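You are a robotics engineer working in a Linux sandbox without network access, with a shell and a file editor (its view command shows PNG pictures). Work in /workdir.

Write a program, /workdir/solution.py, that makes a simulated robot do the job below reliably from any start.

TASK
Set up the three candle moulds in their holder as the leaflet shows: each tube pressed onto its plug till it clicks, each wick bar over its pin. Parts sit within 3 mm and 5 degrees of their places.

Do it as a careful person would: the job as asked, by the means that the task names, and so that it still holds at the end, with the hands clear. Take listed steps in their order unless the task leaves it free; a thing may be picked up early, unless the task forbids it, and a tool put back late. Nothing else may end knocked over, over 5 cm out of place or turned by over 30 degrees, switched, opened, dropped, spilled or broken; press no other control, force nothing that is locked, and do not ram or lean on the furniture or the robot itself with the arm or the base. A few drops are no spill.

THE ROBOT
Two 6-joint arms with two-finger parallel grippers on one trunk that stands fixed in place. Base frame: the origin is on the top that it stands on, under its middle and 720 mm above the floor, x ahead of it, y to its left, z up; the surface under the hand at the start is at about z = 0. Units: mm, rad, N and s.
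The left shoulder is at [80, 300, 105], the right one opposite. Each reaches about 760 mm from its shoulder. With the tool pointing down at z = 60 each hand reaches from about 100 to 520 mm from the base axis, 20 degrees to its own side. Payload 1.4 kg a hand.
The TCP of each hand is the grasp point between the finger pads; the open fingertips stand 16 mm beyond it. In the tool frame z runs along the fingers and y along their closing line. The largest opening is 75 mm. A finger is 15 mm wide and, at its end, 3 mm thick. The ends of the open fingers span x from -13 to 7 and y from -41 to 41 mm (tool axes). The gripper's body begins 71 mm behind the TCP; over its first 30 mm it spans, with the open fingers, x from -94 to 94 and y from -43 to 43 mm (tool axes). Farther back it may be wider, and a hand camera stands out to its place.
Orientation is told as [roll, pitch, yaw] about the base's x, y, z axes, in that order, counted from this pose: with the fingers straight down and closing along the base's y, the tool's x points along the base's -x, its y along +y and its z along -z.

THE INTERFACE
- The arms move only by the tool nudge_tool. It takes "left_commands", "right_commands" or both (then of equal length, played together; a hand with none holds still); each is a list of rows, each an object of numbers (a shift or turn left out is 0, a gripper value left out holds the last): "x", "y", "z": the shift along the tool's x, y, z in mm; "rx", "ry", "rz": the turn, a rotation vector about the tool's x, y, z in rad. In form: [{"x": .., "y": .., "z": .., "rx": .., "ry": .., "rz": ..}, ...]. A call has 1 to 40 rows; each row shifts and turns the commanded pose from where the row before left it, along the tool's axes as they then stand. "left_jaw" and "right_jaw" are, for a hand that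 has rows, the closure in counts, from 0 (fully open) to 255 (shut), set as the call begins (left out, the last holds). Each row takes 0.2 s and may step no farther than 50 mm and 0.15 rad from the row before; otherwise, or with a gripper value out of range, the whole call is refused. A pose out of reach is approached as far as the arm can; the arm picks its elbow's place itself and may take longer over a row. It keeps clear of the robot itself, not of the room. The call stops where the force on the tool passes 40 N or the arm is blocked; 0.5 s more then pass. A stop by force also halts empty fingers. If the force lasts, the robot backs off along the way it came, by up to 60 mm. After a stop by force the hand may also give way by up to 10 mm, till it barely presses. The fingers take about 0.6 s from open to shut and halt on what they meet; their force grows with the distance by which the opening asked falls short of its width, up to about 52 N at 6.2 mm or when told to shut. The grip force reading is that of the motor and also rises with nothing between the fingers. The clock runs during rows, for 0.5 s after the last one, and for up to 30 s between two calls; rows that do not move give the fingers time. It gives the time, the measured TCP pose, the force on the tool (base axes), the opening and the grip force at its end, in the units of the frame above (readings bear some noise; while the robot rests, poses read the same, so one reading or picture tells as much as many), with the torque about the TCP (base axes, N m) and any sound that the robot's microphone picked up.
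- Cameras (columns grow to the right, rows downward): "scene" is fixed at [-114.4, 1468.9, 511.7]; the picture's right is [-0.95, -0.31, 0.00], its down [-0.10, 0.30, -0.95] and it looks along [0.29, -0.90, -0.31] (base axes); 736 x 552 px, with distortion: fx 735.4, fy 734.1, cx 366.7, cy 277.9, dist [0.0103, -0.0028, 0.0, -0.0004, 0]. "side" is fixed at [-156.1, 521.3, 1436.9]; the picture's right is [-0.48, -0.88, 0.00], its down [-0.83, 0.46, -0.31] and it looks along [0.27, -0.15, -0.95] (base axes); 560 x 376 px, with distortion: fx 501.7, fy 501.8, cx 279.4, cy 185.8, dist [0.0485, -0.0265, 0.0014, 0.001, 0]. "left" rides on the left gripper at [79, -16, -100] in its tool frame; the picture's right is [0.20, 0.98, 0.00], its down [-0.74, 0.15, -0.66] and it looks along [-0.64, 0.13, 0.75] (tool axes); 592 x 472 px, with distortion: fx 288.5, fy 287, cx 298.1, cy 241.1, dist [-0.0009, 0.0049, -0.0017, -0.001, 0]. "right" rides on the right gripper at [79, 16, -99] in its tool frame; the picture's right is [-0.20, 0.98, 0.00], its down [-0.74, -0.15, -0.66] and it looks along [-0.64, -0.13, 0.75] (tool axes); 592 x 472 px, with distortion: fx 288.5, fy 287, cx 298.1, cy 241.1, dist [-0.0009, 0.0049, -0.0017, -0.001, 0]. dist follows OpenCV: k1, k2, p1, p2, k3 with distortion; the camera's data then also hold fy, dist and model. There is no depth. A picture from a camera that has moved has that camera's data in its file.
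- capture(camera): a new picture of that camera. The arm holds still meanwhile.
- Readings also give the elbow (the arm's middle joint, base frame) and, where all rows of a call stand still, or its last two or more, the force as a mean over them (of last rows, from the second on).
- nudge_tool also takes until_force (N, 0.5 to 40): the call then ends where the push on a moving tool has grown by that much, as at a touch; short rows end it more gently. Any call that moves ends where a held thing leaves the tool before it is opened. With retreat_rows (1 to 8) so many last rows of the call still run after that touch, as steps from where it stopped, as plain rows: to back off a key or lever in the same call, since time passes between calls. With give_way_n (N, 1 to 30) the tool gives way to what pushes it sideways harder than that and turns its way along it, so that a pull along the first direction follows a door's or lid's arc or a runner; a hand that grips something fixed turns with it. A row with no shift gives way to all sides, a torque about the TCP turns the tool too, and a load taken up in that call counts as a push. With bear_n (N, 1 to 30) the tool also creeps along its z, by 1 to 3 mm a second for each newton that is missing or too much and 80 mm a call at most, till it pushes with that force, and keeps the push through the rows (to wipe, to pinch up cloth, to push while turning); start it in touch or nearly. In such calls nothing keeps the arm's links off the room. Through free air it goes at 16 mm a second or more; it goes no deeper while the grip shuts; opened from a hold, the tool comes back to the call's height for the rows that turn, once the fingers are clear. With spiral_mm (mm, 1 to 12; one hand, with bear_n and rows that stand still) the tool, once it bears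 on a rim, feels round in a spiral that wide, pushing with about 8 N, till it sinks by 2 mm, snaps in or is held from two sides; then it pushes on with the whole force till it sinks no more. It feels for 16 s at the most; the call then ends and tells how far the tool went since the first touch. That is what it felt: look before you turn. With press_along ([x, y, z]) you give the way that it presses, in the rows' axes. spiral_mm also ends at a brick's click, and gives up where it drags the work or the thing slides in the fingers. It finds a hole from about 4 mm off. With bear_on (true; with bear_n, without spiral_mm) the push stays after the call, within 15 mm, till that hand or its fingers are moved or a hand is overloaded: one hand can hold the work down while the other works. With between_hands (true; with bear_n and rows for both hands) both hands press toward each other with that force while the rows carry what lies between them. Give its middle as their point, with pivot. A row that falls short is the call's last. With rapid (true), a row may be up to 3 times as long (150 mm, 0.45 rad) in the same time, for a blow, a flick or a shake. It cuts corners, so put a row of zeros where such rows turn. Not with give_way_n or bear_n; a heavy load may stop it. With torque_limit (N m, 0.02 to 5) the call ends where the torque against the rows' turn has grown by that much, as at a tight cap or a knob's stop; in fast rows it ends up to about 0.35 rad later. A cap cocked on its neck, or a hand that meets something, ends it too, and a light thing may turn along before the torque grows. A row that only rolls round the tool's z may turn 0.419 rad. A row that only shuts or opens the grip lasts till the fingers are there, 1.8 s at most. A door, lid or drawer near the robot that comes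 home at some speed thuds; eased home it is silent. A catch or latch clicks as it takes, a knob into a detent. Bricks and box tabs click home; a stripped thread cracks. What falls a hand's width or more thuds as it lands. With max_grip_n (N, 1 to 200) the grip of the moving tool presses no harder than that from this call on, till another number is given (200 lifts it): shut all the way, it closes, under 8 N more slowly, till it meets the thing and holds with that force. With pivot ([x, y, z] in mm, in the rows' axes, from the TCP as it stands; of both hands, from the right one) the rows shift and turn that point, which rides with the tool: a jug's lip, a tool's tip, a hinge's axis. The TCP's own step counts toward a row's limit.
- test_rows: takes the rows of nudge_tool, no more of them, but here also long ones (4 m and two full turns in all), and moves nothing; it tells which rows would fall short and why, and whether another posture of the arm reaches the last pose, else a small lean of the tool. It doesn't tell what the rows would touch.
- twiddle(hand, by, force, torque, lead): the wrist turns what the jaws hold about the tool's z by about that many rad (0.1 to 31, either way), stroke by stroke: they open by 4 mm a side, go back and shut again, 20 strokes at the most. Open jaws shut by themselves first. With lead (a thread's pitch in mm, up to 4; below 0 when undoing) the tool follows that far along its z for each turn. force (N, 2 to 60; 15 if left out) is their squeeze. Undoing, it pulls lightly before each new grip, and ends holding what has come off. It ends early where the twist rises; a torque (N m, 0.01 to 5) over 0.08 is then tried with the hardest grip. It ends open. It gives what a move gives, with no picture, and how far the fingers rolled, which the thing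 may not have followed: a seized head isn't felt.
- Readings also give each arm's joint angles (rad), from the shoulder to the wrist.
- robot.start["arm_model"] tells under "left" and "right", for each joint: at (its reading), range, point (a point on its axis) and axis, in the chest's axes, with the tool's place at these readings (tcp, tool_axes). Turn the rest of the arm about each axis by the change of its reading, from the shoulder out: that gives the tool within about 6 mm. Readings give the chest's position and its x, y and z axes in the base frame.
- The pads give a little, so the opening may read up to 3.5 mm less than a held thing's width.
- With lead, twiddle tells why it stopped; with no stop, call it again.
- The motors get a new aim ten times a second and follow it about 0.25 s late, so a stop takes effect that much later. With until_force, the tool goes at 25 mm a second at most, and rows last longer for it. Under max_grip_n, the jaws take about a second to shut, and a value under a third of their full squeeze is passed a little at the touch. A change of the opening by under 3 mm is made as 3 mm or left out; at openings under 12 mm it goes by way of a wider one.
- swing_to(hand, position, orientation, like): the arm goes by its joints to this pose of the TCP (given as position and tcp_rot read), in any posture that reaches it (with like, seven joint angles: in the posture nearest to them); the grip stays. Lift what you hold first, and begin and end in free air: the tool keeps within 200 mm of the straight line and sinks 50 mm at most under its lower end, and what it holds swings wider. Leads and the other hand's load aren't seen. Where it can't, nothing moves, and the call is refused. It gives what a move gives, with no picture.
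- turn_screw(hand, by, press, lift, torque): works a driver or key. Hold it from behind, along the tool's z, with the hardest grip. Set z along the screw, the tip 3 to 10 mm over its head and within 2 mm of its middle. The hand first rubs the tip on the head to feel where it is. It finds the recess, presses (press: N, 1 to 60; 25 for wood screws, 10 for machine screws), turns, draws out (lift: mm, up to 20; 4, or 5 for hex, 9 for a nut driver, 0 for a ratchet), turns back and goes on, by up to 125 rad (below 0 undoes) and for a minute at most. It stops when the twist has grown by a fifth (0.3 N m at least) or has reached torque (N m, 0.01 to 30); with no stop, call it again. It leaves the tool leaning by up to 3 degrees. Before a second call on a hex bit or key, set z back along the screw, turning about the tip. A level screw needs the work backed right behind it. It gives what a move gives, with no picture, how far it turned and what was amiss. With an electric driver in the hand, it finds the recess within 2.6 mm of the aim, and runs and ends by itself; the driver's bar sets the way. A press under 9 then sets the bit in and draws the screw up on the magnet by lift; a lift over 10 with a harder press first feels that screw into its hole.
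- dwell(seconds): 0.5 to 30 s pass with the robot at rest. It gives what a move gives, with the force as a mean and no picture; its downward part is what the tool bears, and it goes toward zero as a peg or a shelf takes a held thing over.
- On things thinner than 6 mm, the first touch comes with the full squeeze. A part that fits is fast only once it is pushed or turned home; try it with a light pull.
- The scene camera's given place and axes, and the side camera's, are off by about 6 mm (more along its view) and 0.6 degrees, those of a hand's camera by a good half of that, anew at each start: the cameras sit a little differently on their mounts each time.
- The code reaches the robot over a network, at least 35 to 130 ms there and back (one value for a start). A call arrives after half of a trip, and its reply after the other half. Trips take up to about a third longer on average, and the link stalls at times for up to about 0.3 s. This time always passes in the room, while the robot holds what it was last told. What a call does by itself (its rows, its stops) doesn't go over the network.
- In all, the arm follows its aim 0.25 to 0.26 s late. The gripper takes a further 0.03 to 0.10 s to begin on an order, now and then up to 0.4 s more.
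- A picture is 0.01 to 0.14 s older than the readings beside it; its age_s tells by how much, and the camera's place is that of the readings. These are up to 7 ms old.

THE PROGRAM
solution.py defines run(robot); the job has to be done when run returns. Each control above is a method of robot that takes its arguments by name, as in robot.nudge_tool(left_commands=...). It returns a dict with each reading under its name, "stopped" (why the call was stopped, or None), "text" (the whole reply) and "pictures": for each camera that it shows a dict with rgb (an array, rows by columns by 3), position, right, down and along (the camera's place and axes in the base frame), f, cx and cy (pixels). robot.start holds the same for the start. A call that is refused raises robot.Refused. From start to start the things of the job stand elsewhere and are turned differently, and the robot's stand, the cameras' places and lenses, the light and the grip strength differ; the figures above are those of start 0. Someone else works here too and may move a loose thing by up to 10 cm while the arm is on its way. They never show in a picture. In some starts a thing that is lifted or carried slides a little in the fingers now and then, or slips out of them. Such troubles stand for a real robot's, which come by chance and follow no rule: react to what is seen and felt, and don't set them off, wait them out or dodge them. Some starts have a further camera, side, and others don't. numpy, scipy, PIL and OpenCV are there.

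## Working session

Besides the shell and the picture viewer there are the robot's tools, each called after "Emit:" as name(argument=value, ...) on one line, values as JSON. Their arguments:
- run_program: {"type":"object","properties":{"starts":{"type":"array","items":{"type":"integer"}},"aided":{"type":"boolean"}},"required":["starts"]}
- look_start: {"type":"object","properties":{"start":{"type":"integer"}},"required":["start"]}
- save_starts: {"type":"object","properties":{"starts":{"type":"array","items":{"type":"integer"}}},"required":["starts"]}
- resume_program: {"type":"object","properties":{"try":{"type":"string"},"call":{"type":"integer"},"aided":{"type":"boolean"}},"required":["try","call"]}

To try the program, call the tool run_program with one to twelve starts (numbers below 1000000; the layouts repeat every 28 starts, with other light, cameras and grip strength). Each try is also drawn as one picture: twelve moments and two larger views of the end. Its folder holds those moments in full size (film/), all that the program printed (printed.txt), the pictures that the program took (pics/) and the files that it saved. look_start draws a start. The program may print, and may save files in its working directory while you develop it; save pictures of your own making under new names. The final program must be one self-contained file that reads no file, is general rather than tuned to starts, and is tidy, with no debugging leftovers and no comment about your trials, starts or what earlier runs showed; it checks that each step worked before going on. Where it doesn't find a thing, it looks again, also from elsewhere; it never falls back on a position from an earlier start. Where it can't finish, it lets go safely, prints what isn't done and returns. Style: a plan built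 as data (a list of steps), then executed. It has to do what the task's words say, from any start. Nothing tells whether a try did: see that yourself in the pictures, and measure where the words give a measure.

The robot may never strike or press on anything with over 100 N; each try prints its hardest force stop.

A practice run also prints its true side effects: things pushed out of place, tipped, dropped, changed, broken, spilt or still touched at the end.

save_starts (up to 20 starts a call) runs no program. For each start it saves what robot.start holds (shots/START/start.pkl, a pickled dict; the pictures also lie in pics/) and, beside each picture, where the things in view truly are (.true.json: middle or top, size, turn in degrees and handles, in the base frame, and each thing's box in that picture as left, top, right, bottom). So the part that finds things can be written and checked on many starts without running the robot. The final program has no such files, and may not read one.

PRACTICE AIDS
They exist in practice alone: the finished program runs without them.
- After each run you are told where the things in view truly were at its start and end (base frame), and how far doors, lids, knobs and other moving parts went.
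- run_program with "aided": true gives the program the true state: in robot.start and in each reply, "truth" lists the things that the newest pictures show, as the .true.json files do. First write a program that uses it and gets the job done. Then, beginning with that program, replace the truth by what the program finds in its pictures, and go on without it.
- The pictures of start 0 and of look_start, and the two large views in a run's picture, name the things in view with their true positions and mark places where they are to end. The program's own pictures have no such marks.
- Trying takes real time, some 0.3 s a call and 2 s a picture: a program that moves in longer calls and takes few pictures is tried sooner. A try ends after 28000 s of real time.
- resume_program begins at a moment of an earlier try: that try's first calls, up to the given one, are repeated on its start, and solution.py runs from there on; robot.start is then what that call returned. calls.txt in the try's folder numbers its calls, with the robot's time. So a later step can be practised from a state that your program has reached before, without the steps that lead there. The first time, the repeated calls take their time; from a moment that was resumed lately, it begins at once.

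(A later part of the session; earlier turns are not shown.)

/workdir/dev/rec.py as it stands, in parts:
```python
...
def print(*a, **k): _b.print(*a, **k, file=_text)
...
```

```bash
cd /workdir && md5sum solution.py && wc -l solution.py && python3 -c "import ast;ast.parse(open('solution.py').read());print('parses')" && grep -nE "open\(|pickle|truth|imwrite|imread|np\.load|np\.save" solution.py | head
```

```text
eed81d8258b775bb71c7737d3f540102  solution.py
2216 solution.py
parses
```

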